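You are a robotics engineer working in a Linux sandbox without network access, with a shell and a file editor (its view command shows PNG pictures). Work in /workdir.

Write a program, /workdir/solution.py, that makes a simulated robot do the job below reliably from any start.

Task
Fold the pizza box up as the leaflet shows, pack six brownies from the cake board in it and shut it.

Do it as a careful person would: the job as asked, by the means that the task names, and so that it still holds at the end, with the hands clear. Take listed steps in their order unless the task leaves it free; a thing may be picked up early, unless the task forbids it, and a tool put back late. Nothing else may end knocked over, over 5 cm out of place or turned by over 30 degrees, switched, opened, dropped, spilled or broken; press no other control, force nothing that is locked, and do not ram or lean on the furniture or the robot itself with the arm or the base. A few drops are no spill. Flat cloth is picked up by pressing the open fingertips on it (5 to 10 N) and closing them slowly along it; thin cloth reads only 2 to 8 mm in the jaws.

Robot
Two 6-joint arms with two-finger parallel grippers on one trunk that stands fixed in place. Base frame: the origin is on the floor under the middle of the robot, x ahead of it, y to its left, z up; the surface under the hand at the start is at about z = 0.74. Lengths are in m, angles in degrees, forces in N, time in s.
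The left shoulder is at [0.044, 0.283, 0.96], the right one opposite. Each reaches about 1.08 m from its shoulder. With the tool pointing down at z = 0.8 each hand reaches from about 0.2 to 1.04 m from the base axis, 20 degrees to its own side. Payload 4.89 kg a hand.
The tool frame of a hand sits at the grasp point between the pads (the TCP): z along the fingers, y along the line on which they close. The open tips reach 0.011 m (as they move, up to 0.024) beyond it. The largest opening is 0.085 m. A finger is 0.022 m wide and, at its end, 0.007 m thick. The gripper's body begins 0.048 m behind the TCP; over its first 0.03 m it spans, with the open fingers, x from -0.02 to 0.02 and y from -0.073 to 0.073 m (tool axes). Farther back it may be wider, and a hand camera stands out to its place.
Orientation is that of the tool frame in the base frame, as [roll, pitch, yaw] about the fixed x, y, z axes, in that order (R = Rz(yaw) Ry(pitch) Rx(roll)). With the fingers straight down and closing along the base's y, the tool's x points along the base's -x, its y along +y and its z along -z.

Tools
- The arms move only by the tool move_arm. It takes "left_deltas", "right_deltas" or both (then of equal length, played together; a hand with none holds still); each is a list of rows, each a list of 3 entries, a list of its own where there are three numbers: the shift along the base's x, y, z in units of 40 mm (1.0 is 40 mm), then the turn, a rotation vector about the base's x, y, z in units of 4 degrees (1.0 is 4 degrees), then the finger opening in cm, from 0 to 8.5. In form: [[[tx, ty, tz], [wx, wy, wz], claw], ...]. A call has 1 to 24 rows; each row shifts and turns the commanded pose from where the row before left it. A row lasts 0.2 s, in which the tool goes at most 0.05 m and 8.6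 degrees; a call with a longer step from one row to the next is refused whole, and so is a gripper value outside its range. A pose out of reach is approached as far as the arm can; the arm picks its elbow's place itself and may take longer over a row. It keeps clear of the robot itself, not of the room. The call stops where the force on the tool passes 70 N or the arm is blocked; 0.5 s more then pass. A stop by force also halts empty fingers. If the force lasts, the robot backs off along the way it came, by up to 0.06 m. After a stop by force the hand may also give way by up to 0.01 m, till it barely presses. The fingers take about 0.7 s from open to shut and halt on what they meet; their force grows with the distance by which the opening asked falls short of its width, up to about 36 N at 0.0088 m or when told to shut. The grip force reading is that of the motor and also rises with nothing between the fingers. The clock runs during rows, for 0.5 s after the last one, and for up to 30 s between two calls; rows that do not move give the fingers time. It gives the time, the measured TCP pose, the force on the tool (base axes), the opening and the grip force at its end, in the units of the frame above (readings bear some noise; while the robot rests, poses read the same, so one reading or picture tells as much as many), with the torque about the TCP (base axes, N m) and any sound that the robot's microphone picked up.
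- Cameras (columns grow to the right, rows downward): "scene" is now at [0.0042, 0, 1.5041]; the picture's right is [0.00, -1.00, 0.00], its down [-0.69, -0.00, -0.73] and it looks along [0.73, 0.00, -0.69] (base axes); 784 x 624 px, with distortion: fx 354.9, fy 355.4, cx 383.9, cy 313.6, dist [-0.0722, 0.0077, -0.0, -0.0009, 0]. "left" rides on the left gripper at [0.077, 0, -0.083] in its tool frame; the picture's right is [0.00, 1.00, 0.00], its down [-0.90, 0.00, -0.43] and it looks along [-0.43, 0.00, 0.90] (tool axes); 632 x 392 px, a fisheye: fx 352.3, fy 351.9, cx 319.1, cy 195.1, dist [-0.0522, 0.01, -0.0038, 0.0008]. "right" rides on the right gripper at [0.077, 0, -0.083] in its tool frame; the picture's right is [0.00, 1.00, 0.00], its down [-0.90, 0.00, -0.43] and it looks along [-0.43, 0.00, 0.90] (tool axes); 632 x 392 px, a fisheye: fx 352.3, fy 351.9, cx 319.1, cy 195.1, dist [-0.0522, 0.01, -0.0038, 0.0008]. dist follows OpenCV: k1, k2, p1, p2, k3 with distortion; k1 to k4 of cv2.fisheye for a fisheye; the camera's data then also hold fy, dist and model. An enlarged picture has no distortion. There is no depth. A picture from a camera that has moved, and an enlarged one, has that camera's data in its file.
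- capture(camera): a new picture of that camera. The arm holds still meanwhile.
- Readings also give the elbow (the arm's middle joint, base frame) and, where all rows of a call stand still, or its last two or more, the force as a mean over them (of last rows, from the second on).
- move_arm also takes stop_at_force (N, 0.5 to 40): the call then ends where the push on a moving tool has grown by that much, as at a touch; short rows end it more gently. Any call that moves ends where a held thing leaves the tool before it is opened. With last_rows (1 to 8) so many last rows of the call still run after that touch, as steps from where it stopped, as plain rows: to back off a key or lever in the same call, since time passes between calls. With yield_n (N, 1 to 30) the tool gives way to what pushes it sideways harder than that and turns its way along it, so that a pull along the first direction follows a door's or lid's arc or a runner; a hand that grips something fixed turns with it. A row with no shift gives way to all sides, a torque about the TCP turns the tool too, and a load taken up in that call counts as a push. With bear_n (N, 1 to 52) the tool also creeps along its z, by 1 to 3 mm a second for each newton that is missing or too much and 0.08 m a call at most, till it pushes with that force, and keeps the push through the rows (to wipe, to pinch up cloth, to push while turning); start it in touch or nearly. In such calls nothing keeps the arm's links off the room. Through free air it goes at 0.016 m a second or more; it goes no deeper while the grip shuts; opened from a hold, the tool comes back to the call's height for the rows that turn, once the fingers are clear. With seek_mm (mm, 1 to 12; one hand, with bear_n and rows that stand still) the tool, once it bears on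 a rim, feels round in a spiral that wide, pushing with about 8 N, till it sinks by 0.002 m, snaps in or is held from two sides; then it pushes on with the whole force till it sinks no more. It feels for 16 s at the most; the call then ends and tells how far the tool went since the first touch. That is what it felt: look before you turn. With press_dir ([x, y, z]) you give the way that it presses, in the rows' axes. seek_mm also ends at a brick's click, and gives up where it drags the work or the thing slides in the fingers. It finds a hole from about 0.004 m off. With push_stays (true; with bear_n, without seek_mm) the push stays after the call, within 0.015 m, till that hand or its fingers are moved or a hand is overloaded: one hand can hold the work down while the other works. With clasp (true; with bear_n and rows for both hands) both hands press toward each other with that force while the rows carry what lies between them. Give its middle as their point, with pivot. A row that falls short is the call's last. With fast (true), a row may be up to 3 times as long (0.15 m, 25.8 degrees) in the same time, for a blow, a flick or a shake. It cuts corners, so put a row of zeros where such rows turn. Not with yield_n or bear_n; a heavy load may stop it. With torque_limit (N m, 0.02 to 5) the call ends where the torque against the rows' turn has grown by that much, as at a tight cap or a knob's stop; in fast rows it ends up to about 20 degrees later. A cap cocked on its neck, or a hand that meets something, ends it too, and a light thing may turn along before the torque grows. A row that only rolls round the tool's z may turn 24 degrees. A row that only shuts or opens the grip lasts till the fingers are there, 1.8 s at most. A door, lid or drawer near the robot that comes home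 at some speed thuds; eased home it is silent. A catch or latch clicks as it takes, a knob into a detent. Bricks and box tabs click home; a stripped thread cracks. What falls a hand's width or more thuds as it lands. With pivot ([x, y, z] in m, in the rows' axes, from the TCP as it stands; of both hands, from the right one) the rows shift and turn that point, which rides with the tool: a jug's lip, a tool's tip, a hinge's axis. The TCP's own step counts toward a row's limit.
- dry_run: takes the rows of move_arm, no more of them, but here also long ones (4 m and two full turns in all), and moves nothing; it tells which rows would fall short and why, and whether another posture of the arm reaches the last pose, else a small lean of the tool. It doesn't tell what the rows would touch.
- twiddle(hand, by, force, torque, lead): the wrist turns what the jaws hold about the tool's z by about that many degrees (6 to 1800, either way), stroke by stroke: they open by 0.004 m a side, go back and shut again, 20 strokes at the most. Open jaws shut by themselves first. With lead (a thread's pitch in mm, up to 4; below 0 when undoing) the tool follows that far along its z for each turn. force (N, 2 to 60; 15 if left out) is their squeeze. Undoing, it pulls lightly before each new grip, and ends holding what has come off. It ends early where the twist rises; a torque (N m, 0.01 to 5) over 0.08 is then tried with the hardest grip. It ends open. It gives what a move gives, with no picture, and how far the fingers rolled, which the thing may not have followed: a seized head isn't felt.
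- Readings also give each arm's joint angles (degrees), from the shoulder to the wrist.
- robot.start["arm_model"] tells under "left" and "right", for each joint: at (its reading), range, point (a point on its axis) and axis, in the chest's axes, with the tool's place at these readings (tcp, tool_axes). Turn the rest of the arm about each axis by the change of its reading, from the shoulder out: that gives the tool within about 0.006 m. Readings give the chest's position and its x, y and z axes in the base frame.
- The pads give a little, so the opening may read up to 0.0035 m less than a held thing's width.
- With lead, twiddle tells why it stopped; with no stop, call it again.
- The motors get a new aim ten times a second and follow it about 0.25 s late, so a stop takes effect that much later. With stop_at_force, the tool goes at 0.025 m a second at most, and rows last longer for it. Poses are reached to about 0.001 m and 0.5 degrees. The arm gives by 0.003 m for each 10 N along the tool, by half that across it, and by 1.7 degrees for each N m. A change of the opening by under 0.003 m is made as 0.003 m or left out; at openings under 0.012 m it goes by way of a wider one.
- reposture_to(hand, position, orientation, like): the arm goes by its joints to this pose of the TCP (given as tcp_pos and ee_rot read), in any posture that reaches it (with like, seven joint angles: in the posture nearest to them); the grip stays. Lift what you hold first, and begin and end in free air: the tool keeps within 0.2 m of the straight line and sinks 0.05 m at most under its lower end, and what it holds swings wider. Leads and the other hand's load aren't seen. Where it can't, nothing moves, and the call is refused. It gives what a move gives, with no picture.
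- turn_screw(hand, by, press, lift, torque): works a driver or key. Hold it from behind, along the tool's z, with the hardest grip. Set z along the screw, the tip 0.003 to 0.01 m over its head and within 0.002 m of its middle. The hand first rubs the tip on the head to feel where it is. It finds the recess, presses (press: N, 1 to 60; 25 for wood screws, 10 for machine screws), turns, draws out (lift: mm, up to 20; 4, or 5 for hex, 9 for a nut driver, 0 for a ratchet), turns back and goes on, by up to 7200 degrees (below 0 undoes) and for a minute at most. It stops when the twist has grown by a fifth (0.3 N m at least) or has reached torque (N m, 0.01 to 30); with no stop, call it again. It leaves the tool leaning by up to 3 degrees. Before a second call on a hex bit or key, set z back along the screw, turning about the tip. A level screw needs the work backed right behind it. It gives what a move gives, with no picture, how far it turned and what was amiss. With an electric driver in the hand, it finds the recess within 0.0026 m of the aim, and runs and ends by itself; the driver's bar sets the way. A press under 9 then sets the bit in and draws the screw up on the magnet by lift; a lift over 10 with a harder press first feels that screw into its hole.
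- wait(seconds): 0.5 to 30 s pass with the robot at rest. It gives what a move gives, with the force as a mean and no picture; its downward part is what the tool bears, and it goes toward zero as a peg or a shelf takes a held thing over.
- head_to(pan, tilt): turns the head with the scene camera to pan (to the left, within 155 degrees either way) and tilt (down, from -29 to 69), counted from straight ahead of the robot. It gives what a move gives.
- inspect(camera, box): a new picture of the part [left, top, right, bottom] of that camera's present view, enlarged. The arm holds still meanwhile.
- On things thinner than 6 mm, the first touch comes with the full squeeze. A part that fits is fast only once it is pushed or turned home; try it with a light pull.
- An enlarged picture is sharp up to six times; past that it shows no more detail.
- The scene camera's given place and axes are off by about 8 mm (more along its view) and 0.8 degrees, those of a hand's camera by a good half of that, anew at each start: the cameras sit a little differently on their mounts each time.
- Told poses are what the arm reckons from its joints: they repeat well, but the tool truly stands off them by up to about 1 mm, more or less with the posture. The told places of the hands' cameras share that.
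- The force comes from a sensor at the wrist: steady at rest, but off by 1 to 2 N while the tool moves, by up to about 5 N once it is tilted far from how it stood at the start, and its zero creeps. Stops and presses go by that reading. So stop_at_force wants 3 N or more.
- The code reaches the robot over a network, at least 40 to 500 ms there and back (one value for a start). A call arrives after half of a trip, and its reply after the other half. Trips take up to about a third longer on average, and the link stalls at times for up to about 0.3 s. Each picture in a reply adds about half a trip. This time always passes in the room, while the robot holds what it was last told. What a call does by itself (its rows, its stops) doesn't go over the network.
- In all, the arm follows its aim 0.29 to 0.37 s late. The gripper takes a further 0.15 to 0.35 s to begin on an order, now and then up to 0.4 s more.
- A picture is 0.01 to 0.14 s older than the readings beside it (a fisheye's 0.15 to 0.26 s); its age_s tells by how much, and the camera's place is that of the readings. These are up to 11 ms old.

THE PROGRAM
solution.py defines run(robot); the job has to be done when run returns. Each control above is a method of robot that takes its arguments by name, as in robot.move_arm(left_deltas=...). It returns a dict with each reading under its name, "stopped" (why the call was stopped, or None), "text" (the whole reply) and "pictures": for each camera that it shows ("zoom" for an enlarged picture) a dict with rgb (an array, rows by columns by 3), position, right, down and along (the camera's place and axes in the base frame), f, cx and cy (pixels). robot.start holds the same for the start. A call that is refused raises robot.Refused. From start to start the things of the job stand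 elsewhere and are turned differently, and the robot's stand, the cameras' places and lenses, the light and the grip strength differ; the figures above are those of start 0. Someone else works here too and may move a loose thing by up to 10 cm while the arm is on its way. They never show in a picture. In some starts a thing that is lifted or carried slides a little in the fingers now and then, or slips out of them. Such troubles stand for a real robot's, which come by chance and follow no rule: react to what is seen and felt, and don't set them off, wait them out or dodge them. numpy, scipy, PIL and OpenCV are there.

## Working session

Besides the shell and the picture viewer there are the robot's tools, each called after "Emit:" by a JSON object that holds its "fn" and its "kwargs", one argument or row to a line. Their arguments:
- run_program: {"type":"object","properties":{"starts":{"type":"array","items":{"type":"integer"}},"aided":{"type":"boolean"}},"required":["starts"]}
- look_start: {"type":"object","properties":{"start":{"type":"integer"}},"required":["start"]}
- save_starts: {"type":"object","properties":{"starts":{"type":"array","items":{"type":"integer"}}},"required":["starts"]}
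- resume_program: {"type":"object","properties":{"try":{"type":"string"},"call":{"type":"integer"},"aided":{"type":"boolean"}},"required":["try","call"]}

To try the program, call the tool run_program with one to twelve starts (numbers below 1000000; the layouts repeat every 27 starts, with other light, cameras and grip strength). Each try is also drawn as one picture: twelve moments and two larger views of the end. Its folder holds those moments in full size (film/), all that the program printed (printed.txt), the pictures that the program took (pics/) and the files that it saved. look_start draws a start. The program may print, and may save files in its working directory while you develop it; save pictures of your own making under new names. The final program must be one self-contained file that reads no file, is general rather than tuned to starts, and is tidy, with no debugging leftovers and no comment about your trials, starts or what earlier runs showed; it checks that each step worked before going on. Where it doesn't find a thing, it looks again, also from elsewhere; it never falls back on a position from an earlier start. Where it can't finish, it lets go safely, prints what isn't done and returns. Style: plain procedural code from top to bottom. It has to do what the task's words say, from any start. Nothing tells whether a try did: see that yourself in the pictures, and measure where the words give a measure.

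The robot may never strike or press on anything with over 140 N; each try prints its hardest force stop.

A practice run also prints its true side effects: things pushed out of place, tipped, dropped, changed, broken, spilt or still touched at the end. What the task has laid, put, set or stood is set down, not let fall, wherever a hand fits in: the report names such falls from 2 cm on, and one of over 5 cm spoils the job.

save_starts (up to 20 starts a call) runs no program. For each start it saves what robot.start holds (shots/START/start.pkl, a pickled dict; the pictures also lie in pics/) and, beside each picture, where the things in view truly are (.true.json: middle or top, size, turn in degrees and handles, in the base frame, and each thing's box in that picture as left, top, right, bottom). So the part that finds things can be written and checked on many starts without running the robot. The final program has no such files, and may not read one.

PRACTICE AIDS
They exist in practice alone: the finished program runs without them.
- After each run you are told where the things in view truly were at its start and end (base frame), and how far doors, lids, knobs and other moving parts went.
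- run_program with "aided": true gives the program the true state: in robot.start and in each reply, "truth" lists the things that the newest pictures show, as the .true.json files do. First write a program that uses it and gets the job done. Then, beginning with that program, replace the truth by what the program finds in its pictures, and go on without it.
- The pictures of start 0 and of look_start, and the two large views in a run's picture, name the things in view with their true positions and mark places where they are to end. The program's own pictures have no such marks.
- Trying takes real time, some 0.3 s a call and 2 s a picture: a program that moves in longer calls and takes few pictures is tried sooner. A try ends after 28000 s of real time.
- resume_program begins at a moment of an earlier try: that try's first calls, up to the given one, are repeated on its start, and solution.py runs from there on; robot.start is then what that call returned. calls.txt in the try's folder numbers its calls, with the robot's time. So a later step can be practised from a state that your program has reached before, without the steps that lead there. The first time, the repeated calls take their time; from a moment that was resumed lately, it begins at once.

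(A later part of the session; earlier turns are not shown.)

```bash
cd /workdir && cat src/a_model.py src/b_vision.py dev/tv.py
```

```text
"""Fold the pizza box, pack six brownies into it and shut it.

Box frame: the origin is on the table under the middle of the box's floor, X runs
across the box away from the robot, Y from the front wall to the lid, Z up.
Lengths are in m, angles in degrees, finger openings in cm.
"""
from types import SimpleNamespace

import cv2
import numpy as np
from scipy.optimize import least_squares
from scipy.spatial.transform import Rotation

EX, EY, EZ = np.eye(3)
TABLE = 0.74
CARD = 0.002
HALF_X, HALF_Y = 0.0964, 0.0856     # half size of the box's floor
WALL = 0.0526                       # height of the walls
WALL_TOP = 0.0057                   # strip between the front wall and the inner wall
INNER_X = 0.0915                    # half width of the inner wall
EAR_Y = 0.0827                      # creases of the ears
LID, WING_X = 0.1623, 0.092         # length and half width of the lid
BROWNIE, BROWNIE_HEIGHT, BOARD = 0.044, 0.02, 0.01

S = SimpleNamespace()


class Failed(Exception):
    """A step did not work and cannot be made good."""


# ---------------------------------------------------------------- geometry

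def unit(v):
    v = np.asarray(v, float)
    return v / np.linalg.norm(v)


def sin(deg):
    return np.sin(np.radians(deg))


def cos(deg):
    return np.cos(np.radians(deg))


def rot(axis, deg):
    x, y, z = unit(axis)
    k = np.array([[0, -z, y], [z, 0, -x], [-y, x, 0]])
    return np.eye(3) + sin(deg) * k + (1 - cos(deg)) * k @ k


def mirrored(half):
    return half + [(-x, y) for x, y in half[::-1]]


def make_panels():
    """name: (parent, point on the crease, direction away from it, outline on the flat blank)"""
    top = HALF_Y + WALL
    inner = top + WALL_TOP
    end = top + LID
    rim = HALF_X + WALL
    panels = {
        'floor': (None, None, None, mirrored([(HALF_X, -HALF_Y), (HALF_X, HALF_Y)])),
        'front': ('floor', (0, -HALF_Y), (0, -1), mirrored([(HALF_X, -top), (HALF_X, -HALF_Y)])),
        'top': ('front', (0, -top), (0, -1), mirrored([(INNER_X, -inner), (INNER_X, -top)])),
        'inner': ('top', (0, -inner), (0, -1), mirrored([(INNER_X, -0.196), (INNER_X, -inner)])),
        'back': ('floor', (0, HALF_Y), (0, 1), mirrored([(HALF_X, HALF_Y), (HALF_X, top)])),
        'lid': ('back', (0, top), (0, 1), mirrored([(WING_X, top), (WING_X, end)])),
        'flap': ('lid', (0, end), (0, 1), mirrored([(0.088, end), (0.078, 0.345)])),
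    }
    wing = [(0, 5.5), (9, 8.5), (18, 13.5), (26, 22.5), (32, 31), (45, 53.5), (45, 137.5), (0, 157.4)]
    ear = [(0.0985, EAR_Y), (rim, EAR_Y), (rim, 0.1225), (0.133, 0.1405), (0.0985, 0.1405)]
    for s in (-1, 1):
        side = [(HALF_X, -EAR_Y), (rim, -EAR_Y), (rim, EAR_Y), (HALF_X, EAR_Y)]
        panels['side', s] = ('floor', (s * HALF_X, 0), (s, 0), [(s * x, y) for x, y in side])
        panels['wing', s] = ('lid', (s * WING_X, 0), (s, 0),
                             [(s * (WING_X + t / 1000), top + y / 1000) for t, y in wing])
        for e in (-1, 1):
            panels['ear', s, e] = (('side', s), (0, e * EAR_Y), (0, e), [(s * x, e * y) for x, y in ear])
    return panels


def rim_points(outline, gap=0.004):
    """Points along a flat outline and the outward direction at each."""
    corners = np.array([(x, y, 0) for x, y in outline], float)
    points, outward = [], []
    for a, b in zip(corners, np.roll(corners, -1, 0)):
        n = max(1, int(np.linalg.norm(b - a) / gap))
        out = unit(np.cross(b - a, EZ))
        out *= np.sign(out @ (a - corners.mean(0)))
        points += [a + (b - a) * (i + 0.5) / n for i in range(n)]
        outward += [out] * n
    return np.array(points), np.array(outward)


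PANELS = make_panels()
RIMS = {name: rim_points(panel[3]) for name, panel in PANELS.items()}
HINGES = [name for name in PANELS if name != 'floor']


def panel_frames(box):
    """For each panel the turn and shift that take it from the flat blank into the room."""
    turn = rot(EZ, box['yaw'])
    frames = {'floor': (turn, np.array([box['x'], box['y'], TABLE + CARD / 2]))}
    for name in HINGES:
        parent, point, away, _ = PANELS[name]
        turn, shift = frames[parent]
        fold = rot((away[1], -away[0], 0), box[name])
        point = np.array([*point, 0])
        frames[name] = (turn @ fold, shift + turn @ (point - fold @ point))
    return frames


# ---------------------------------------------------------------- vision

def camera_frame(pic, state):
    """Place and axes of a picture's camera, corrected for how it sits on its mount."""
    error = np.array([state[pic['camera'], i] for i in range(6)])
    axes = np.array([pic['right'], pic['down'], pic['along']], float)
    turn = Rotation.from_rotvec(error[3:], degrees=True).as_matrix()
    return pic['position'] + error[:3] @ axes, turn @ axes


def project(pic, state, points):
    place, axes = camera_frame(pic, state)
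    x, y, z = np.moveaxis((np.asarray(points) - place) @ axes.T, -1, 0)
    if pic.get('model') == 'fisheye':
        r = np.hypot(x, y) + 1e-9
        t = np.arctan2(r, z)
        scale = t * np.polyval([*pic['dist'][::-1], 1], t * t) / r
        a, b = x * scale, y * scale
    else:
        a, b = x / np.maximum(z, 1e-3), y / np.maximum(z, 1e-3)
        if 'dist' in pic:
            k1, k2, p1, p2, k3 = pic['dist']
            r2 = a * a + b * b
            scale = np.polyval([k3, k2, k1, 1], r2)
            a, b = (a * scale + 2 * p1 * a * b + p2 * (r2 + 2 * a * a),
                    b * scale + 2 * p2 * a * b + p1 * (r2 + 2 * b * b))
    return np.stack([pic['f'] * a + pic['cx'], pic.get('fy', pic['f']) * b + pic['cy']], -1)


def sample(image, uv):
    uv = uv.astype(np.float32)
    return cv2.remap(image, uv[..., 0], uv[..., 1], cv2.INTER_LINEAR)


def prepared(pic, camera):
    """Adds to a picture how card-like and how wood-like each pixel is."""
    pic = dict(pic, camera=camera, position=np.array(pic['position']))
    red, _, blue = cv2.split(cv2.GaussianBlur(pic['rgb'].astype(np.float32), (0, 0), 0.8))
    level = np.median(red)
    pic['whiteness'] = (blue - 0.55 * red) / level
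    pic['card'] = ((blue > 0.62 * red) & (blue < 1.25 * red) & (red > 0.4 * level)).astype(np.float32)
    pic['wood'] = ((blue < 0.56 * red) & (red > 0.35 * level)).astype(np.float32)
    return pic


def silhouette(pic, state, frames, to_pixels, shape):
    mask = np.zeros(shape, np.uint8)
    for name, (turn, shift) in frames.items():
        corners = np.array([(x, y, 0) for x, y in PANELS[name][3]])
        steps = np.linspace(0, 1, 4, endpoint=False)[:, None]
        dense = corners[:, None] + steps * (np.roll(corners, -1, 0) - corners)[:, None]
        uv = to_pixels(dense.reshape(-1, 3) @ turn.T + shift)
        cv2.fillPoly(mask, [np.round(uv * 8).astype(np.int32)], 1, shift=3)
    return mask


def find_edges(pic, state, reach):
    """Looks across the box's expected silhouette for the edge between card and wood.

    Returns per panel the points of its outline whose edge was found, the direction of the
    search and the edge's place along it; and the share of the outline that lies on wood.
    """
    frames = panel_frames(state)
    place, _ = camera_frame(pic, state)
    height, width = pic['card'].shape
    mask = silhouette(pic, state, frames, lambda p: project(pic, state, p), (height, width))
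    mask = mask.astype(np.float32)
    found, on_wood = {}, []
    for name, (turn, shift) in frames.items():
        points, outward = RIMS[name]
        facing = np.sign(turn[:, 2] @ (place - shift - turn @ points.mean(0)))
        points = points + facing * CARD / 2 * EZ
        room = points @ turn.T + shift
        uv = project(pic, state, room)
        along = project(pic, state, room + 0.001 * np.cross(outward, EZ) @ turn.T) - uv
        out = project(pic, state, room + 0.001 * outward @ turn.T) - uv
        normal = along[:, ::-1] * [1, -1] / (np.linalg.norm(along, axis=1)[:, None] + 1e-9)
        normal *= np.sign((normal * out).sum(1))[:, None]
        per_mm = 0.001 * pic['f'] / np.linalg.norm(room.mean(0) - place)
        near = max(3.0, 2.5 * per_mm)
        probe = sample(mask, uv[:, None] + normal[:, None] * np.array([-1, 1, 2])[:, None] * near)
        keep = (probe[:, 0] > 0.5) & (probe[:, 1:].max(1) < 0.5)
        keep &= ((uv > 6) & (uv < [width - 6, height - 6])).all(1)
        if not keep.any():
            continue
        points, uv, normal = points[keep], uv[keep], normal[keep]
        on_wood += list(sample(pic['wood'], (uv - normal * near)[:, None])[:, 0])
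        span = max(2.0, reach * 1000 * per_mm) + near
        offsets = np.arange(-span, span, 0.5)
        line = uv[:, None] + normal[:, None] * offsets[:, None]
        white, card, wood = (sample(pic[key], line) for key in ('whiteness', 'card', 'wood'))
        k = int(near * 2)
        drop = (white[:, k - 3:-k - 3] - white[:, k + 3:-k + 3]) * (card[:, :-2 * k] * wood[:, 2 * k:] > 0.5)
        best = np.clip(drop.argmax(1), 1, drop.shape[1] - 2)
        before, peak, after = (drop[np.arange(len(best)), best + i] for i in (-1, 0, 1))
        good = (peak > 0.1) & (before > 0) & (after > 0) & (peak >= np.maximum(before, after))
        edge = offsets[k + best] + 0.25 * (after - before) / (2 * peak - before - after + 1e-9)
        found[name] = (points[good], normal[good], ((normal * uv).sum(1) + edge)[good], per_mm)
    return found, np.mean(on_wood) if on_wood else 1.0


def fit(pics, state, spread, reaches=(0.012, 0.005, 0.002)):
    """Adjusts the entries of state named in spread (with their prior spreads) to the pictures.

    Returns the new state, each entry's remaining uncertainty and whether the outline matches.
    """
    keys, widths = list(spread), np.array(list(spread.values()))
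    prior = np.array([state[key] for key in keys])

    def at(steps):
        return {**state, **dict(zip(keys, prior + steps * widths))}

    def misses(steps, edges):
        trial = at(steps)
        frames = panel_frames(trial)
        result = [np.zeros(0)]
        for pic, (found, _) in zip(pics, edges):
            if not any(len(entry[0]) for entry in found.values()):
                continue
            room = np.vstack([found[n][0] @ frames[n][0].T + frames[n][1] for n in found])
            normal, place = (np.concatenate([entry[i] for entry in found.values()]) for i in (1, 2))
            per_mm = np.mean([entry[3] for entry in found.values()])
            result.append(((project(pic, trial, room) * normal).sum(1) - place) / per_mm)
        return np.concatenate(result)

    steps = np.zeros(len(keys))
    for reach in reaches:
        edges = [find_edges(pic, at(steps), reach) for pic in pics]
        soft = max(0.4, 200 * reach)
        result = least_squares(lambda x: np.r_[soft * np.arcsinh(misses(x, edges) / soft), 2 * x], steps)
        steps = result.x
    doubt = 2 * widths * np.sqrt(np.diag(np.linalg.inv(result.jac.T @ result.jac)))
    close = np.abs(misses(steps, edges)) < 1.2
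    matches = close.sum() > 25 * len(pics) and close.mean() > 0.6 and max(e[1] for e in edges) < 0.12
    return at(steps), dict(zip(keys, doubt)), matches


def search(pic, state, yaws, cell=0.004):
    """The place and turn on the whole table at which the box's silhouette covers card best."""
    xs, ys = np.arange(0.2, 1.4, cell), np.arange(-0.6, 1.0, cell)
    grid = np.stack([*np.meshgrid(xs, ys, indexing='ij'), np.full((len(xs), len(ys)), TABLE)], -1)
    uv = project(pic, state, grid)
    card, wood = sample(pic['card'], uv), sample(pic['wood'], uv)
    place, _ = camera_frame(pic, state)
    half = int(0.4 / cell)
    card, wood = (np.pad(image, half) for image in (card, wood))
    middle = np.array([state['x'], state['y']])

    def to_cells(points):
        seen = place + (points - place) * (TABLE - place[2]) / (points[:, 2:] - place[2])
        return ((seen[:, :2] - middle) / cell + half)[:, ::-1]

    best = (-np.inf, None)
    for yaw in yaws:
        mask = silhouette(pic, state, panel_frames({**state, 'yaw': yaw}), to_cells, (2 * half + 1,) * 2)
        ring = cv2.dilate(mask, np.ones((9, 9), np.uint8)) - mask
        inside = cv2.matchTemplate(card - 2 * wood, mask.astype(np.float32), cv2.TM_CCORR)
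        around = cv2.matchTemplate(wood, ring.astype(np.float32), cv2.TM_CCORR)
        _, score, _, (j, i) = cv2.minMaxLoc(inside / mask.sum() + around / ring.sum())
        if score > best[0]:
            best = (score, {**state, 'x': xs[i], 'y': ys[j], 'yaw': yaw})
    return best[1]
import pickle,sys,time
for f in ('a_model','b_vision'): exec(open('/workdir/src/%s.py'%f).read())
np.set_printoptions(precision=2,suppress=True,linewidth=170)
def fresh():
    st={'x':0.78,'y':0.2,'yaw':0.0,**{n:0.0 for n in HINGES}}
    st.update({(c,i):0.0 for c in ('scene','left','right') for i in range(6)}); return st
POSE={'x':0.03,'y':0.03,'yaw':5.0}
def cam(c,k): return {(c,i):k*(0.008 if i<3 else 0.8) for i in range(6)}
def calib(D):
    sc=prepared(D['scene'],'scene'); z=prepared(D['zoom'],'scene'); H=[prepared(p,'left') for p in D['hand']]
    t=time.time(); st=search(sc,fresh(),np.arange(-180,180,5.0)); t1=time.time()-t
    s1,_,ok1=fit([z],st,POSE,(0.025,0.012,0.005))
    s2,_,ok2=fit(H,s1,POSE,(0.035,0.02,0.01))
    s2,_,ok2=fit(H,s2,{**POSE,**cam('left',0.6)})
    s3,_,ok3=fit([z],s2,cam('scene',1),(0.04,0.025,0.012,0.005,0.002))
    print('search %.1fs all %.1fs'%(t1,time.time()-t),ok1,ok2,ok3)
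    return s3,s1,z,H
if __name__=='__main__':
  OUT={}
  for s in (5,11,13,15,17):
    D=pickle.load(open('/workdir/runs/045_start%d/D.pkl'%s,'rb'))
    st,s1,z,H=calib(D); OUT[s]=st
    yaw=np.degrees(np.arctan2(D['B'][1,0],D['B'][0,0]))
    for q in (s1,st): print(s,'err mm',1000*(np.array([q['x'],q['y']])-D['o'][:2]),'yaw %.2f'%(q['yaw']-yaw),end=' | ')
    print([np.array([st[c,i]*(1000 if i<3 else 1) for i in range(6)]) for c in ('left','scene')])
  pickle.dump(OUT,open('/tmp/cal.pkl','wb'))
```

```bash
cd /workdir && cat dev/lib.py
```

```text
import numpy as np, json, time
from scipy.spatial.transform import Rotation as Rot
np.set_printoptions(precision=1,suppress=True,linewidth=150)
HANDS=('left','right')
class S: pass
def log(*a):
    with open('log.txt','a') as f: print(*a,file=f)

def unit(v):
    v=np.asarray(v,float); return v/np.linalg.norm(v)
def rot(axis,deg): return Rot.from_rotvec(unit(axis)*np.radians(deg)).as_matrix()
EX,EY,EZ=np.eye(3)
def tool(z,y):
    z=unit(z); y=np.asarray(y,float); y=unit(y-z*(y@z)); return np.column_stack([np.cross(y,z),y,z])
def pose(h,r=None):
    r=r or S.last
    return np.array(r[h+'_tcp_pos']),Rot.from_euler('xyz',r[h+'_ee_rot'],degrees=True).as_matrix()
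def init(robot):
    S.robot=robot; S.last=robot.start
    if 'left_tcp_pos' not in S.last: S.last=robot.wait(seconds=0.5)
    S.cmd={}
    for h in HANDS: S.cmd[h]=[*pose(h),min(8.5,max(0,S.last[h+'_grip_width']*100))]
def sync(h): S.cmd[h][:2]=pose(h)
def move(left=None,right=None,step=0.04,turn=8.0,**opt):
    W={h:w for h,w in (('left',left),('right',right)) if w is not None}
    W={h:(w if isinstance(w,list) else [w]) for h,w in W.items()}
    n=max(len(w) for w in W.values()); rows={h:[] for h in W}
    for i in range(n):
        seg={}; k=1
        for h,w in W.items():
            p,R,c=w[min(i,len(w)-1)]; p0,R0,c0=S.cmd[h]
            p=p0 if p is None else np.array(p,float); R=R0 if R is None else R; c=c0 if c is None else c
            v=np.degrees(Rot.from_matrix(R@R0.T).as_rotvec())
            seg[h]=(p-p0,v,c0,c); S.cmd[h]=[p,R,c]
            k=max(k,int(np.ceil(max(np.linalg.norm(p-p0)/step,np.linalg.norm(v)/turn)-1e-6)))
        for h,(d,v,c0,c) in seg.items():
            rows[h]+=[[(d/k/0.04).tolist(),(v/k/4).tolist(),float(c)] for j in range(k)]
    N=len(next(iter(rows.values())))
    for a in range(0,N,24):
        r=S.robot.move_arm(**{h+'_deltas':x[a:a+24] for h,x in rows.items()},**opt); S.last=r
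        if r['stopped']:
            log('  stopped:',r['stopped'][:70])
            for h in W: sync(h)
            break
    for h in W:
        e=np.linalg.norm(pose(h)[0]-S.cmd[h][0])
        if 'bear_n' in opt: sync(h)
        elif e>0.004 and np.linalg.norm(r[h+'_ft_force'])<4: log('  SHORT',h,round(e,4)); sync(h)
    return r
def things(r): return {t['name'].replace('pizza box ',''):t for t in r.get('truth',[])}
def boxframe(r):
    T=things(r); b=T['pizza box']; c=np.array(b['centre']); a=np.radians(b['yaw'])
    A=[];B=[]
    for n,q in {'left side':(-0.0964,0),'back wall':(0,0.0856),'front wall':(0,-0.0856),'pizza box':(0,0),'lid':(0,0.138)}.items():
        if n in T and (n!='lid' or abs(T[n]['now'])<1): A.append(q); B.append(T[n].get('pivot',T[n]['centre'])[:2])
    A=np.array(A)@[1,1j];B=np.array(B)@[1,1j]
    e=np.sum((B-B.mean())*np.conj(A-A.mean()))+0.02*np.exp(1j*a); e/=abs(e); o=B.mean()-e*A.mean()
    S.o=np.array([o.real,o.imag,0.74]); S.B=rot(EZ,np.degrees(np.angle(e))); log('box',S.o*1000,np.degrees(np.angle(e)))
def W(*p): return S.o+S.B@np.array(p if len(p)==3 else p[0],float)
def angles(r):
    T=things(r); o={''.join(w[0] for w in n.split()):t['now'] for n,t in T.items() if abs(t.get('now',0))>0.25}
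    if 'pizza box' in T and hasattr(S,'o'): b=T['pizza box']; o['box']=(np.round(S.B.T@(b['centre']-S.o)*1000).tolist(),b['yaw'],b['tilt'])
    return o
def rep(tag,h):
    p,R=pose(h); r=S.last
    log(tag,h,'p',S.B.T@(p-S.o)*1000,'err',(p-S.cmd[h][0])*1000,'F',S.B.T@r[h+'_ft_force'],'w',r[h+'_grip_width'],r[h+'_finger_force'],r.get('sound',''),angles(r))
def zoom(c=None,half=0.2,cam='scene',tag=''):
    from cam import project
    c=W(0,0,0.02) if c is None else c
    if not hasattr(S,'scene'): S.scene=S.robot.capture(camera='scene')['pictures']['scene']
    p=S.scene; u=project(p,c); s=half*p['f']/np.linalg.norm(c-p['position'])
    r=S.robot.inspect(camera='scene',box=[int(u[0]-s),int(u[1]-s*0.8),int(u[0]+s),int(u[1]+s*0.8)])
    T=things(r)
    log('ZOOM',tag,{n:t['now'] for n,t in T.items() if abs(t.get('now',0))>0.5},[T['pizza box'][k] for k in ('centre','yaw','tilt')] if 'pizza box' in T else '')
    return r
def servo(h,p,R=None,c=None,tol=0.0003,n=4,mask=(1,1,1)):
    move(**{h:(p,R,c)})
    for i in range(n):
        e=(np.asarray(p)-pose(h)[0])*mask
        if np.abs(e).max()<tol: break
        move(**{h:(S.cmd[h][0]+e,None,None)})
    S.cmd[h][0]=np.array(p,float)
def truth_frame():
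    boxframe(S.last if 'pizza box' in things(S.last) else zoom())
def touch(h,depth=0.02,d=(0,0,-1),f=4,step=0.002):
    return move(**{h:(S.cmd[h][0]+unit(d)*depth,None,None)},step=step,stop_at_force=f)
def hold(h,f=30):
    touch(h); move(**{h:[(None,None,None)]*6},bear_n=f,push_stays=True,press_dir=[0,0,-1])
def up(h,dz,c=None): move(**{h:(S.cmd[h][0]+[0,0,dz],None,c)})
def lean(direction,deg):
    "rotation (box frame) that leans the top of a downward tool toward a direction"
    return rot(np.cross(EZ,[*direction,0]),deg)
DOWN=tool(-EZ,EY)
```

```bash
cd /workdir && cat dev/st.py
```

```text
R0=0.0526; TIP=0.0242
def rad(a): return np.radians(a)
def drag(q,goal,yaw):
    q=np.array(q)
    R=S.B@DOWN
    move(left=(W(q)+[0,0,0.1],R,8.5)); move(left=(W(q)+[0,0,0.025],R,8.5))
    touch('left'); 
    B1=rot(EZ,yaw); p1=np.array([*goal,0])+B1@q
    move(left=[(None,None,None)]*3,bear_n=8)
    p1[2]=S.cmd['left'][0][2]
    move(left=(p1,B1@DOWN,None),step=0.008,turn=3,bear_n=8); rep('drag','left')
    up('left',0.1,0); truth_frame()
def push(h,d): return -np.dot(S.last[h+'_ft_force'],d)
def seat(h,hinge,out,r,half,f=10):
    p=hinge+out*(r+half+0.005)+EZ*TIP
    servo(h,p+EZ*0.005); zero=push(h,-out); servo(h,p-out*0.001)
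    move(**{h:(p-out*0.008,None,None)},step=0.0012)
    for i in range(4):
        F=push(h,-out)-zero
        if abs(F-f)<2: break
        move(**{h:(S.cmd[h][0]-out*np.clip((f-F)/3500,-0.002,0.002),None,None)},step=0.001)
    rep('seated',h)
    return zero
def arc(h,out,r,a0,a1,ease=0,n=12):
    p=S.cmd[h][0]
    move(**{h:[(p+out*(r*(np.cos(rad(a))-np.cos(rad(a0)))+ease*(a-a0)/(a1-a0))+EZ*r*(np.sin(rad(a))-np.sin(rad(a0))),None,None) for a in np.linspace(a0,a1,n+1)[1:]]})
def pry(h,hinge,out,r,half):
    for i in range(4):
        zero=seat(h,hinge,out,r,half)
        arc(h,out,r,0,27); rep('A',h); F=push(h,-out)-zero
        p=hinge+out*(r+half+0.006); p[2]=S.cmd[h][0][2]
        move(**{h:(p,None,None)},step=0.005); rep('rel',h)
        if F>2: break
    zero=seat(h,hinge,out,r,half)
    arc(h,out,r,8,60,0.002,16); rep('B',h)
def side(s,top):
    B=S.B
    RW=B@DOWN; RH=B@lean((-0.3*s-0.3,-1),35)@DOWN
    Y=0.04; z=TIP
    move(left=(W(s*0.165,Y,0.12),RW,0),right=(W(-0.01*s,-0.08,0.12),RH,0))
    move(left=(W(s*0.165,Y,0.035),RW,0),right=(W(-0.01*s,-0.05,0.035),RH,0))
    hold('right'); zoom(W(s*0.1,0,0),0.1); truth_frame()
    out=s*B[:,0]
    pry('left',W(s*0.0964,Y,0),out,R0,0.011)
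    def ov(a,rho): return (W(s*(0.0964+0.011+rho*np.cos(rad(a))+0.001*np.sin(rad(a))),Y,z+0.001+rho*np.sin(rad(a))-0.001*np.cos(rad(a))),None,0)
    move(left=ov(90,0.042),step=0.004); rep('90','left')
    a0=90
    for a1 in top:
        move(left=[ov(a,0.042) for a in np.arange(a0,a1+1,5)[1:]]); rep('over%d'%a1,'left'); a0=a1
    move(left=[ov(a,0.042) for a in np.arange(a1,59,-15)[1:]]); rep('back','left')
    move(left=(S.cmd['left'][0]+[0,0,0.1],None,0),right=(S.cmd['right'][0]+[0,0,0.1],None,0)); rep('free','left')
def ear(s,e,top,gap,a0=0,h='left',side_deg=80):
    truth_frame(); B=S.B; o=np.array([s*0.0964,0,0.001]); rho=0.047; hz=0.022+TIP
    Rs=rot(EY,s*(90-side_deg))
    def at(a,dz=0,c=gap):
        Re=rot(EZ,s*e*a)
        return (W(o+Rs@(np.array([0,e*0.0827,hz+dz])+Re@[0,e*rho,0])),B@Rs@Re@rot(EZ,-s*e*90)@DOWN,c)
    p,R,c=at(a0,0.06,5.0); move(**{h:(p+[0,0,0.02],R,c)}); move(**{h:at(a0,0,5.0)},step=0.015)
    move(**{h:at(a0)}); rep('fork',h)
    for a1 in top:
        move(**{h:[at(a) for a in np.linspace(a0,a1,int((a1-a0)/7)+2)[1:]]}); rep('ear%d'%a1,h); a0=a1
    move(**{h:[at(a) for a in np.linspace(a0,85,10)[1:]]}); move(**{h:at(85,0,2.0)}); move(**{h:at(85,0.07,2.0)}); rep('free',h)
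def tiplen(w): x=w/0.085; return 0.0242-0.0132*(0.8*x*x+0.2*x)
def roll_at(alpha,w,za,dy=0,X=0):
    a=rad(alpha); zt=np.array([0,np.sin(a),-np.cos(a)]); u=np.array([0,np.cos(a),np.sin(a)])
    A=np.array([X,-0.0871+dy,za])
    return (W(A-zt*tiplen(w)+u*w/2),S.B@lean((0,-1),alpha)@DOWN,w*100)
def arc2(h,out,r,a0,a1,**opt):
    p=S.cmd[h][0]
    return move(**{h:[(p+out*r*(np.cos(rad(a))-np.cos(rad(a0)))+EZ*r*(np.sin(rad(a))-np.sin(rad(a0))),None,None) for a in np.linspace(a0,a1,int((a1-a0)/2.5)+1)[1:]]},**opt)
def seat2(h,edge,out,f): return seat(h,edge,out,0,0.011,f)
def yz(a): return np.array([0,-np.cos(rad(a)),np.sin(rad(a))])
def loc(h): return S.B.T@(pose(h)[0]-S.o)
def front():
    h='right'; B=S.B
    RH=B@lean((0,1),30)@DOWN; RW=B@DOWN
    move(right=(W(-0.115,-0.185,0.12),RW,0),left=(W(0,-0.04,0.14),RH,0))
    move(right=(W(-0.115,-0.185,0.04),RW,0),left=(W(0,-0.05,0.035),RH,0))
    hold('left',35); zoom(W(0,-0.14,0.02),0.12)
    for i in range(3):
        truth_frame(); B=S.B
        zero=seat2(h,W(-0.0915,-0.185,0),-B[:,0],7)
        arc2(h,-B[:,1],0.0994,0,40,bear_n=7,press_dir=list(B[:,0])); rep('A',h)
        ok=loc(h)[0]<-0.097
        if ok: arc2(h,-B[:,1],0.0994,40,88,bear_n=6,press_dir=list(B[:,0])); rep('B',h)
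        move(**{h:(S.cmd[h][0]-B[:,0]*0.015,None,None)},step=0.008); rep('rel',h)
        if ok: break
        move(**{h:(W(-0.115,-0.185,0.06),None,None)})
    up('left',0.035); move(left=(W(0,0.035,0.04),B@lean((0,1),35)@DOWN,0)); hold('left'); zoom(W(0,-0.08,0.04),0.12); truth_frame(); B=S.B
def prebend():
    h='right'; B=S.B
    def grip(fw,bend,c,back=0):
        P=np.array([-0.02,-0.0856,0.001])+0.0526*yz(fw)+0.0057*yz(fw+0.15*bend)+0.03*yz(fw+bend)
        Q=rot(EX,90-fw-bend)@rot(EY,-20)
        return (W(P+Q@EZ*(TIP+back)),B@Q@DOWN,c)
    move(**{h:[(W(-0.12,-0.2,0.15),None,4),grip(39,0,4,0.05)]}); move(**{h:grip(39,0,4)},step=0.015); move(**{h:grip(39,0,0)}); rep('grip',h)
    move(**{h:[grip(fw,bend,0) for fw,bend in ((39,30),(35,60),(25,85),(15,105))]},turn=5,step=0.005); rep('bend',h)
    move(**{h:grip(30,52,0)},turn=5,step=0.005); rep('back',h); move(**{h:grip(30,52,3)}); move(**{h:grip(30,52,3,0.05)}); rep('free',h)
    zoom(W(0,-0.08,0.04),0.1)
def ridge():
    h='right'; truth_frame(); B=S.B
    Q=lean((0,-1),30); R=B@Q@rot(EZ,90)@DOWN
    def at(fw,out=0): return (W(np.array([0,-0.0856,0.001])+0.0583*yz(fw)+(0.001+out)*yz(fw-90)+Q@np.array([0,-0.011*np.clip((90-fw)/40,0,1),TIP+0.002])),R,0)
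    p=at(30,0.015)[0]
    move(right=[(p+[0,0,0.08]-B[:,1]*0.03,R,0),(p-B[:,1]*0.01,R,0)])
    move(right=[at(a) for a in np.arange(30,91,5)]); rep('fw',h)
    move(right=[(None,None,None)]*6,bear_n=20,push_stays=True,press_dir=[0,0,-1]); rep('ridge',h)
    move(left=(S.cmd['left'][0]+[0,0,0.12],None,0)); zoom(W(0,-0.07,0.04),0.08); rep('ridge',h)
def roll():
    h='left'; truth_frame(); B=S.B
    Q=lean((0,1),35); R=B@Q@rot(EZ,-90)@DOWN
    def at(b,out=0):
        ridge=np.array([0,-0.0856,0.0536])+0.0057*yz(90+np.clip(b-100,0,80))
        return (W(ridge+0.039*yz(90+b)+(0.001+out+0.011*abs(np.sin(rad(b-125))))*yz(b)+Q@EZ*TIP),R,0)
    move(left=(at(60)[0]+[0,0,0.03],R,0))
    b0=60
    for b1 in (120,140,160,170,180,185):
        move(left=[at(b) for b in np.arange(b0,b1+1,5)]); rep('b%d'%b1,h); log('   R',loc('right')*1000,B.T@S.last['right_ft_force']); b0=b1
        if np.linalg.norm(S.last['left_ft_force'])>48: break
    move(left=[(None,None,None)]*8,bear_n=8,push_stays=True,press_dir=list(-B[:,1])); rep('in',h)
    sync('right'); p,R,_=S.cmd['right']; c=p+R[:,2]*TIP
    def turned(a): Q=rot(B[:,0],-a); return (c+Q@(p-c),Q@R,None)
    for a0,a1,f in ((0,15,25),(15,30,35),(30,30,50)):
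        sync('right'); dz=S.cmd['right'][0]-turned(a0)[0]
        move(right=[(turned(a)[0]+dz,*turned(a)[1:]) for a in np.linspace(a0,a1,7)[1:]],bear_n=f,push_stays=True,press_dir=[0,0,-1]); rep('ridge','right'); log([l for l in S.last['text'].splitlines() if 'sound' in l or 'click' in l or 'heard' in l])
    zoom(W(0,-0.07,0.04),0.08)
    sync('left')
    move(left=(S.cmd['left'][0]+B[:,1]*0.03+[0,0,0.03],None,0)); rep('off',h)
    move(right=(S.cmd['right'][0]+[0,-0.02,0.1],None,0),left=(S.cmd['left'][0]+[0,0.05,0.1],None,0)); rep('free',h)
def lidax(t): return np.array([0,np.cos(rad(t)),np.sin(rad(t))]),np.array([0,-np.sin(rad(t)),np.cos(rad(t))])
BH=np.array([0,0.0856,0.001])
def tray(t,c,dz=0):
    Q=rot(EX,t); o=np.array([0,-0.0866,0]); return (W(o+Q@(np.array([0,-0.0828,0.048+dz])-o)),S.B@Q@DOWN,c)
def take_tray(goal,yaw):
    truth_frame()
    move(right=tray(0,4,0.07),left=(W(0,0.2,0.2),S.B@DOWN,0)); move(right=tray(0,4)); move(right=tray(0,0)); rep('grip','right')
    S.o[:2]=goal; S.B=rot(EZ,yaw); move(right=tray(0,0),step=0.01,turn=3); rep('moved','right')
def back_ear(s,top=174):
    def at(a,z=0.022):
        d=np.array([-s*np.sin(rad(a)),np.cos(rad(a)),0]); m=np.array([s*np.cos(rad(a)),np.sin(rad(a)),0])
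        return (W(np.array([s*0.0964,0.0827,z+TIP])+0.04*d+(0.001+0.011*abs(m[0])+0.0135*abs(m[1]))*m),S.B@DOWN,0)
    move(left=[at(65,0.09),at(65)]); move(left=[at(a) for a in np.linspace(65,top,14)]); rep('ear','left')
    move(left=[at(a) for a in np.linspace(top,80,8)]); move(left=at(80,0.09)); rep('ear','left')
def raise_lid():
    B=S.B; RL=B@lean((0,1),45)@DOWN
    move(left=[(W(0,0.2,0.22),None,0),(W(0,0.40,0.2),RL,0)])
    move(right=[tray(t,0) for t in np.arange(2,15,2)]); rep('tilt','right')
    def under(t,off=0): u,n=lidax(t); return (W(BH+u*0.225-n*(0.006+off)+lean((0,1),45)@EZ*TIP),RL,0)
    move(left=[(W(0,0.40,0.075),RL,0),(W(0,0.335,0.075),RL,0)]); rep('under','left')
    move(right=[tray(t,0) for t in np.arange(12,-1,-2)],left=[under(t) for t in np.linspace(18,35,7)]); zoom(W(0,0.15,0.05),0.15)
    move(left=[under(t) for t in np.arange(40,101,5)]); zoom(W(0,0.1,0.12),0.15); rep('up','left')
    move(left=[under(t) for t in np.arange(90,29,-10)]); rep('back','left')
    u,n=lidax(30); move(left=(S.cmd['left'][0]+B@u*0.07,None,None)); move(left=(S.cmd['left'][0]+[0,0,0.12],None,None)); zoom(W(0,0.15,0.1),0.15); rep('free','left')
def lid_state(tilt=0):
    Q=rot(EX,tilt); o=np.array([0,-0.0866,0])
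    r=zoom(W(o+Q@(np.array([0,0.15,0.04])-o)),0.2); T=things(r)
    if 'back wall' in T and 'lid' in T: out=T['back wall']['now'],T['lid']['now']
    elif 'lid flap' in T:
        q=Q.T@(S.B.T@(np.array(T['lid flap']['pivot'])-S.o)-o)+o-BH
        ang=np.degrees(np.arctan2(q[2],q[1])); L=np.hypot(q[1],q[2])
        l=np.degrees(np.arccos(np.clip((L*L-0.0526**2-0.1623**2)/(2*0.0526*0.1623),-1,1)))
        if 'lid' in T: l=T['lid']['now']
        elif l<12: l=2
        out=ang-np.degrees(np.arctan2(0.1623*np.sin(rad(l)),0.0526+0.1623*np.cos(rad(l)))),l
    else: out=(31,2); log('  default')
    log('LID',np.array(out),{n:t['now'] for n,t in T.items() if 'wing' in n or 'flap' in n or 'lid' in n or 'back wall' in n})
    return out
def lidframe(tilt,t,l):
    "lid hinge point, direction and inner normal (box frame)"
    Q=rot(EX,tilt); o=np.array([0,-0.0866,0])
    return (o+Q@(BH+0.0526*lidax(t)[0]-o),*lidax(tilt+t+l))
def wing(s,top,tilt):
    B=S.B; H,u,n=lidframe(tilt,*lid_state(tilt)); g=rad(8); h='left'
    def at(a,c=0,back=0):
        w=s*np.cos(rad(a))*EX+np.sin(rad(a))*n; z=-(np.cos(g)*u+np.sin(g)*w)
        x=-s*(np.cos(g)*w-np.sin(g)*u)
        return (W(H+s*0.092*EX+u*0.125+w*0.031-z*(TIP+back)),B@tool(z,np.cross(z,x)),c)
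    move(left=at(0,6,0.09)); move(left=at(0,6),step=0.02); move(left=at(0)); rep('grip',h)
    move(left=[at(a) for a in np.linspace(0,top,int(top/7)+2)[1:]]); rep('wing',h)
    r=0.57*(top-12.5)
    move(left=[at(a) for a in np.linspace(top,r,8)[1:]]); move(left=at(r,2.5)); move(left=at(r,2.5,0.1)); rep('free',h)
def flap(top,tilt):
    B=S.B; h='left'; t0,l=lid_state(tilt)
    def at(tilt,t,a,c=0,back=0):
        H,u,n=lidframe(tilt,t,l); f,_=lidax(tilt+t+l+a)
        return (W(H+u*0.1623+f*(0.022+TIP+back)),B@rot(EX,tilt+t+l+a-90)@DOWN,c)
    move(left=at(tilt,t0,0,6,0.08)); move(left=at(tilt,t0,0,6),step=0.02); move(left=at(tilt,t0,0)); rep('grip',h)
    k=np.linspace(0,1,20)[1:]
    move(left=[at(tilt*(1-x),t0+(12-t0)*x,top*x) for x in k],right=[tray(tilt*(1-x),0) for x in k]); rep('flap',h)
    r=0.57*(top-12.5); k=np.linspace(0,1,10)[1:]
    move(left=[at(0,12,top+(r-top)*x) for x in k]); move(left=at(0,12,r,3)); move(left=at(0,12,r,3,0.07)); rep('free',h)
def brownies(w=3.5):
    move(right=(np.array([0.62,-0.42,0.98]),DOWN,6.5))
    r=zoom(np.array([0.74,-0.15,0.75]),0.14)
    L=[t for t in r['truth'] if t['name']=='brownie']
    L.sort(key=lambda t:-t['centre'][1]); Q=rot(EZ,90)@DOWN
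    for t,(X,Y0,Y) in zip(L,[(x,*y) for y in ((0.045,0.054),(-0.006,0.006),(-0.047,-0.043)) for x in (0.033,-0.033)]):
        R=rot(EZ,(t['yaw']+45)%90-45)@Q; p=np.array([*t['centre'][:2],0.753+tiplen(0.043)])
        move(right=[(S.cmd['right'][0]*[1,1,0]+[0,0,0.87],None,6.0),(p+[0,0,0.08],R,6.0)]); move(right=(p,R,6.0),step=0.02); move(right=(p,R,w))
        move(right=(p+[0,0,0.09],R,w),step=0.02); rep('up','right')
        q=W(X,Y,0.0062+tiplen(0.043)); q0=W(X,Y0,0.01+tiplen(0.043))
        move(right=(q0+[0,0,0.09],S.B@Q,w),step=0.03); move(right=[(q0,None,w),(q,None,w)],step=0.015); rep('down','right'); move(right=[(q,None,5.0)]*4)
        move(right=(q+[0,0,0.1],None,5.0))
def palm(t,l,s,X,phi,tilt,off=0):
    "open left hand: X is where the far fingertip is, the near one lies on the lid's back"
    H,u,n=lidframe(0,t,l); d=np.cos(rad(phi))*EX+np.sin(rad(phi))*n
    z=np.array([0,-np.sin(rad(tilt)),-np.cos(rad(tilt))]); z=unit(z-d*(z@d)); R=tool(z,d)
    near=H+u*s+EX*(X-0.085*d[0])-n*(0.001+off+0.011*abs(R[:,0]@n))
    return (W(near+d*0.0425-z*0.011),S.B@R,8.5)
def near_wing(l,s,X):
    H,u,n=lidframe(0,90,l); R=lean((0,-1),15)@lean((-1,0),25)@DOWN
    return (W(H+u*s+n*0.03+EX*X+R[:,0]*0.011-R[:,2]*TIP),S.B@R,0)
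def close1(t0=19,l0=5):
    def both(tag): rep(tag,'left'); rep(tag,'right')
    p,R,c=palm(t0-7,l0,0.142,0.0425,0,55)
    move(left=[(W(0,0.40,0.22),R,c),(p+S.B@[0,0.06,0.02],R,c),(p,R,c)],right=(near_wing(25,0.11,-0.16)[0]+[0,0,0.05],*near_wing(25,0.11,-0.16)[1:]))
    move(left=[palm(t,l0+(t-t0)*0.15,0.142,0.0425,0,55) for t in np.arange(t0,81,5)]); rep('80','left'); zoom(W(0,0.1,0.1),0.18)
    move(left=[palm(80+10*k,15+10*k,0.142-0.032*k,0.0425+0.08*k,0,55) for k in np.linspace(0,1,6)[1:]]); rep('115','left')
    move(left=palm(90,25,0.11,0.122,21,55),right=near_wing(25,0.11,-0.122),step=0.015,turn=4); zoom(W(0,0.05,0.1),0.15); both('out')
    move(left=palm(90,25,0.11,0.09,21,55),right=near_wing(25,0.11,-0.09),step=0.005); zoom(W(0,0.05,0.1),0.15); both('in')
    for la,lb in ((25,45),(45,65)):
        L=np.linspace(la,lb,8)[1:]
        move(left=[palm(90,l,0.11,0.09,21,min(55,90-l)) for l in L],right=[near_wing(l,0.11,-0.09) for l in L]); zoom(W(0,0.03,0.08),0.13); both('l%d'%lb)
def shoe(l,f):
    H,u,n=lidframe(0,90,l); d,m=lidax(90+l+f); R=lean((0,-1),15)@rot(EZ,90)@DOWN
    P=H+u*0.1623; P=P+d*min(0.032,(P[2]-0.066)/-d[2])-m*0.001
    return (W(P+R[:,0]*0.011-R[:,2]*TIP),S.B@R,0)
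def close2():
    def both(tag): rep(tag,'left'); rep(tag,'right')
    move(left=palm(90,65,0.11,0.115,21,25),right=near_wing(65,0.11,-0.115),step=0.006)
    move(left=palm(90,65,0.11,0.115,21,25,0.05),right=(W(-0.15,-0.13,0.16),None,0)); S.robot.wait(seconds=3); zoom(W(0,0.03,0.08),0.13); both('free'); truth_frame()
    move(left=[palm(90,60,0.1,0.0425,0,25,0.03),palm(90,72,0.1,0.0425,0,25)],step=0.01,turn=4); both('level')
    p,R,c=shoe(70,50); move(right=[(p+S.B@[0,-0.02,0.03],R,c),(p,R,c)])
    move(right=[shoe(70,f) for f in np.arange(55,110,6)]); zoom(W(0,-0.04,0.06),0.1); both('shoe')
    L=np.linspace(70,80,6)[1:]
    move(left=[palm(90,l+2+0.2*(l-70),0.1,0.0425,0,25) for l in L],right=[shoe(l,179-l) for l in L]); zoom(W(0,-0.04,0.06),0.1); both('dip')
    move(right=[(S.cmd['right'][0]+S.B@[0,-0.03,0.005],None,0),(S.cmd['right'][0]+S.B@[-0.05,-0.15,0.1],None,0)],step=0.02); zoom(W(0,-0.04,0.06),0.1); both('off')
    move(left=[palm(90,l,0.1,0.0425,0,25) for l in (86,88,90)],step=0.005); rep('90','left'); log([l for l in S.last['text'].splitlines() if 'heard' in l])
    move(left=[(None,None,None)]*8,bear_n=12,press_dir=[0,0,-1]); rep('home','left'); log([l for l in S.last['text'].splitlines() if 'heard' in l]); zoom(W(0,0,0.04),0.13)
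    up('left',0.02); up('left',0.15); S.robot.wait(seconds=10); zoom(W(0,0,0.04),0.13); rep('end','left')
```

```bash
cd /workdir && for f in e6 e7 e8 e10 build cam ik reach to sheet; do echo "#### $f"; cat dev/$f.py; done; cat l s; ls runs
```

```text
#### e6
def run(robot):
    init(robot); truth_frame()
    drag((-0.08,0.112,0),(0.735,0.19),-10)
    side(-1,[150,160,168]); side(1,[150,158])
    zoom(); truth_frame()
    RH=S.B@lean((0,-1),40)@rot(EZ,90)@DOWN
    move(right=(W(-0.02,-0.19,0.12),RH,0)); move(right=(W(-0.02,-0.185,0.035),RH,0)); hold('right',10)
    zoom(W(-0.1,0.1,0.02),0.08); ear(-1,1,[158],0,-30)
    zoom(W(0.1,0.1,0.02),0.08); ear(1,1,[158],0,-15); 
    zoom(W(-0.1,-0.1,0.02),0.08); ear(-1,-1,[158],0,-30); 
    zoom(W(0.1,-0.1,0.02),0.08); ear(1,-1,[158],0,-15); 
    move(right=(S.cmd['right'][0]+[0,-0.1,0.1],None,0),left=(W(0,0.3,0.25),S.B@DOWN,0)); zoom()
#### e7
def run(robot):
    init(robot); zoom(np.array([0.74,0.19,0.76])); S.o=np.array([0.72,0.19,0.74]); S.B=rot(EZ,8); S.cmd['right']=list(tray(0,0))
    lid_state(); move(right=[tray(t,0) for t in np.arange(2,19,2)])
    wing(-1,110,18); wing(1,110,18); flap(125,18); up('left',0.05); lid_state(); move(right=[tray(0,3)]*2); move(right=tray(0,3,0.08)); brownies(); zoom(W(0,0.1,0.05),0.2); lid_state()
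#### e8
def run(robot):
    init(robot); zoom(np.array([0.74,0.19,0.76])); S.o=np.array([0.72,0.19,0.74]); S.B=rot(EZ,8); S.cmd['right']=list(tray(0,0))
    S.o[:2]=(0.70,0.06); S.B=rot(EZ,0); move(right=tray(0,0),step=0.015,turn=3)
    move(right=[tray(0,3)]*2); move(right=tray(0,3,0.08)); brownies(); move(right=(np.array([0.62,-0.2,0.98]),DOWN,0)); zoom(W(0,0.1,0.05),0.2)
    close1(); close2()
#### e10
import pickle
def run(robot):
    init(robot); D={'truth':robot.start['truth']}
    move(left=(np.array([0.55,0.55,1.05]),DOWN,8.5),right=(np.array([0.55,-0.5,1.05]),DOWN,8.5))
    robot.head_to(pan=8,tilt=44)
    r=robot.capture(camera='scene'); S.scene=D['scene']=r['pictures']['scene']; D['truth2']=r['truth']; boxframe(r); D['o']=S.o; D['B']=S.B
    D['zoom']=zoom(W(0,0.075,0),0.34)['pictures']['zoom']
    c=np.mean([t['centre'] for t in r['truth'] if t['name']=='brownie'],0)
    D['board']=zoom(c,0.2)['pictures']['zoom']
    m=W(0,0.075,0); D['hand']=[]
    for yaw,cam in ((80,(min(m[0],0.70),m[1]-0.21)),(0,(min(m[0]-0.1,0.66),m[1])),(-80,(min(m[0],0.70),m[1]+0.21))):
        R=rot(EZ,yaw)@DOWN; p=np.array([*cam,1.08])-R@[0.077,0,-0.083]
        move(left=(p,R,8.5)); robot.wait(seconds=0.5); r=robot.capture(camera='left'); D['hand'].append(r['pictures']['left'])
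    pickle.dump(D,open('D.pkl','wb'))
#### build
import sys,re
src=''.join(open('/workdir/dev/'+f).read()+'\n' for f in ['cam.py','lib.py','st.py'])+open(sys.argv[1]).read()
src=re.sub(r'^ *from (cam|lib) import .*\n','',src,flags=re.M)
open('/workdir/solution.py','w').write(src)
#### cam
import numpy as np, cv2, json
from PIL import Image
def load(path):
    p=json.load(open(path.replace('.png','.json')))
    p={k:(np.array(v) if isinstance(v,list) else v) for k,v in p.items()}
    p['rgb']=np.array(Image.open(path).convert('RGB'))
    return p
def project(p,P):
    P=np.asarray(P,float); d=P-p['position']
    x,y,z=d@p['right'],d@p['down'],d@p['along']
    fy=p.get('fy',p['f'])
    m=p.get('model')
    if m=='fisheye':
        r=np.hypot(x,y)+1e-12; t=np.arctan2(r,z); k=p['dist']; t2=t*t
        td=t*(1+t2*(k[0]+t2*(k[1]+t2*(k[2]+t2*k[3]))))
        a,b=x/r*td,y/r*td
    else:
        z=np.maximum(z,1e-3); a,b=x/z,y/z
        if m=='radial':
            k1,k2,p1,p2,k3=p['dist']; r2=a*a+b*b; g=1+r2*(k1+r2*(k2+r2*k3))
            a,b=a*g+2*p1*a*b+p2*(r2+2*a*a), b*g+p1*(r2+2*b*b)+2*p2*a*b
    return np.stack([p['f']*a+p['cx'],fy*b+p['cy']],-1)
def ortho(p,c,yaw,xr,yr,res,z):
    # picture: columns = -Y(box), rows = -X(box)
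    X=np.arange(xr[1],xr[0],-res); Y=np.arange(yr[1],yr[0],-res)
    XX,YY=np.meshgrid(X,Y,indexing='ij'); a=np.radians(yaw)
    P=np.stack([c[0]+XX*np.cos(a)-YY*np.sin(a),c[1]+XX*np.sin(a)+YY*np.cos(a),np.full_like(XX,z)],-1)
    uv=project(p,P).astype(np.float32)
    return cv2.remap(p['rgb'],uv[...,0],uv[...,1],cv2.INTER_CUBIC)
#### ik
import numpy as np
def ik(h,p,R):
    "margin of reach (m), wrist-2 angle from singular (deg), roll q6, q4, heights of wrist points"
    s=1 if h=='left' else -1; base=np.array([0.06,0.42*s,0.96]); z=R[:,2]
    P5=p-0.242*z; d=P5-base; r=np.hypot(d[0],d[1]); az=np.arctan2(d[1],d[0])+s*np.arcsin(min(1,0.134/r))
    er=np.array([np.cos(az),np.sin(az),0]); ey=np.array([-np.sin(az),np.cos(az),0])
    a5=np.cross(z,ey); n=np.linalg.norm(a5); a5/=n
    P4=P5-0.1*a5; d=P4-base; D=np.hypot(d@er,d[2])
    y0=np.cross(a5,z); q6=np.degrees(np.arctan2(R[:,1]@np.cross(-z,y0),R[:,1]@y0))
    return 0.817-D,np.degrees(np.arcsin(min(1,n))),q6,P5,P4
#### reach
import sys,re; sys.path.insert(0,'/workdir/dev')
from ik import ik
exec(open('/workdir/solution.py').read())
REC={}
def move(left=None,right=None,**k):
    for h,w in (('left',left),('right',right)):
        if w is None: continue
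        for p,R,c in (w if isinstance(w,list) else [w]):
            p0,R0,c0=S.cmd[h]; S.cmd[h]=[p0 if p is None else np.array(p,float),R0 if R is None else R,0]
            m,q5,q6,P5,P4=ik(h,*S.cmd[h][:2]); REC.setdefault((S.stage,h),[]).append((m,q5,q6))
def nop(*a,**k): return 0
truth_frame=zoom=rep=log=sync=touch=push=nop
def pose(h,r=None): return S.cmd[h][:2]
def loc(h): return np.array([-1,0,0])
def seat(h,hinge,out,r,half,f=10): move(**{h:(hinge+out*(r+half)+EZ*TIP,None,None)}); return -10
S.last={'left_ft_force':np.zeros(3),'right_ft_force':np.zeros(3),'text':''}
def check(stages,x,y,yaw):
    REC.clear(); S.o=np.array([x,y,0.74]); S.B=rot(EZ,yaw); S.cmd={h:[np.array([0.6,0.3*s,1]),DOWN,0] for h,s in (('left',1),('right',-1))}
    for st in stages: S.stage=st; eval(st)
    print('%.2f %.2f %3d'%(x,y,yaw),' '.join('%s/%s %d'%(k[0][:8],k[1][0],min(a[0] for a in v)*1000)+('!s' if min(a[1] for a in v)<20 else '')+('!r%d'%max(abs(a[2]) for a in v) if max(abs(a[2]) for a in v)>165 else '') for k,v in REC.items() if min(a[0] for a in v)<0.04 or min(a[1] for a in v)<20 or max(abs(a[2]) for a in v)>165))
if __name__=='__main__':
    for x,y in ((0.70,0.15),(0.74,0.19),(0.77,0.19)):
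        for yaw in (-25,-12,0,12,25): check(sys.argv[1:],x,y,yaw)
#### to
exec(open('/workdir/dev/tv.py').read().split("if __name__")[0])
OUT=pickle.load(open('/tmp/cal.pkl','rb')); res=0.0004
X=np.arange(0.16,-0.16,-res); Y=np.arange(0.36,-0.21,-res); XX,YY=np.meshgrid(X,Y,indexing='ij'); ims=[]
R={}
for s in (5,11,13,17):
    D=pickle.load(open('/workdir/runs/045_start%d/D.pkl'%s,'rb')); st=OUT[s]; T,o=panel_frames(st)['floor']
    P=np.stack([XX,YY,0*XX+0.001],-1)@T.T+o
    for p,c in [(p,'left') for p in D['hand']]+[(D['zoom'],'scene')]:
        p=prepared(p,c); uv=project(p,st,P); im=sample(p['rgb'].astype(np.float32),uv); im/=np.median(im[300:500,800:1000],(0,1)); im[im[...,0]<0.3]=np.nan
        if c=='left': ims.append(im)
        f,_=find_edges(p,st,0.004); fr=panel_frames(st)
        for n,(pts,nor,pl,pm) in f.items():
            r=(pl-(project(p,st,pts@fr[n][0].T+fr[n][1])*nor).sum(1))/pm
            for q,v in zip(pts,r):
                i=np.argmin(np.linalg.norm(RIMS[n][0][:,:2]-q[:2],axis=1)); R.setdefault((str(n),tuple(np.round(RIMS[n][1][i][:2],2))),{}).setdefault(c,[]).append(v)
for k in sorted(R): print(k[0],np.array(k[1]),{c:'%.2f/%d'%(np.median(v),len(v)) for c,v in R[k].items()})
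im=np.clip(np.nan_to_num(np.nanmedian(ims,0))*220,0,255).astype(np.uint8).copy()
for n,p in PANELS.items(): cv2.polylines(im,[np.round(np.array([((0.36-y)/res,(0.16-x)/res) for x,y in p[3]])*8).astype(np.int32)],True,(255,0,0),1,cv2.LINE_AA,3)
cv2.imwrite('/workdir/o.png',im[...,::-1])
#### sheet
import sys,glob
from PIL import Image,ImageDraw
run=sorted(glob.glob('/workdir/runs/*'))[-1] if sys.argv[1]=='last' else glob.glob('/workdir/runs/'+sys.argv[1]+'*')[0]
pat=sys.argv[2] if len(sys.argv)>2 else 'zoom'
fs=[f for f in sorted(glob.glob(run+'/pics/*.png')) if any(x in f.split('/')[-1] for x in pat.split(','))]
if len(sys.argv)>3: fs=eval('fs['+sys.argv[3]+']')
w=int(sys.argv[4]) if len(sys.argv)>4 else 392
n=min(len(fs),max(1,1568//w)); h=int(w*0.8)
M=Image.new('RGB',(n*w,((len(fs)+n-1)//n)*h))
for i,f in enumerate(fs):
    m=Image.open(f).convert('RGB'); m.thumbnail((w,h)); ImageDraw.Draw(m).text((3,3),f.split('/')[-1][:-4],fill=(255,0,0)); M.paste(m,((i%n)*w,(i//n)*h))
M.save('/workdir/o.jpg',quality=88); print(run,len(fs))
#!/bin/bash
cd /workdir; ./s "$@" | grep -v ZOOM | tr -d "'" | sed -E "s/(${X:-zzz}): [-0-9.]*, //g"
#!/bin/bash
cd /workdir; python3 dev/sheet.py last "$@"; cat $(ls -d runs/* | tail -1)/log.txt | grep -v "force on the tool ch" | sed "s,err \[[^]]*\],,"
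003_start0
004_start0
005_start0
006_start0
007_start0
008_start0
009_start6
010_start6
011_start6
012_start6
013_start6
014_start6
015_start6
016_start6
017_start6
018_start6
019_start6
020_start6
021_start6
022_start6
023_start6
024_start6
025_start6
026_start6
027_start6
028_start6
029_start6
030_start6
031_start6
032_start6
033_start6
034_start6
035_start6
036_start6
037_start6
038_start6
039_start6
040_start6
041_start6
042_start6
043_start6
044_start6
045_start11
045_start13
045_start15
045_start17
045_start5
```

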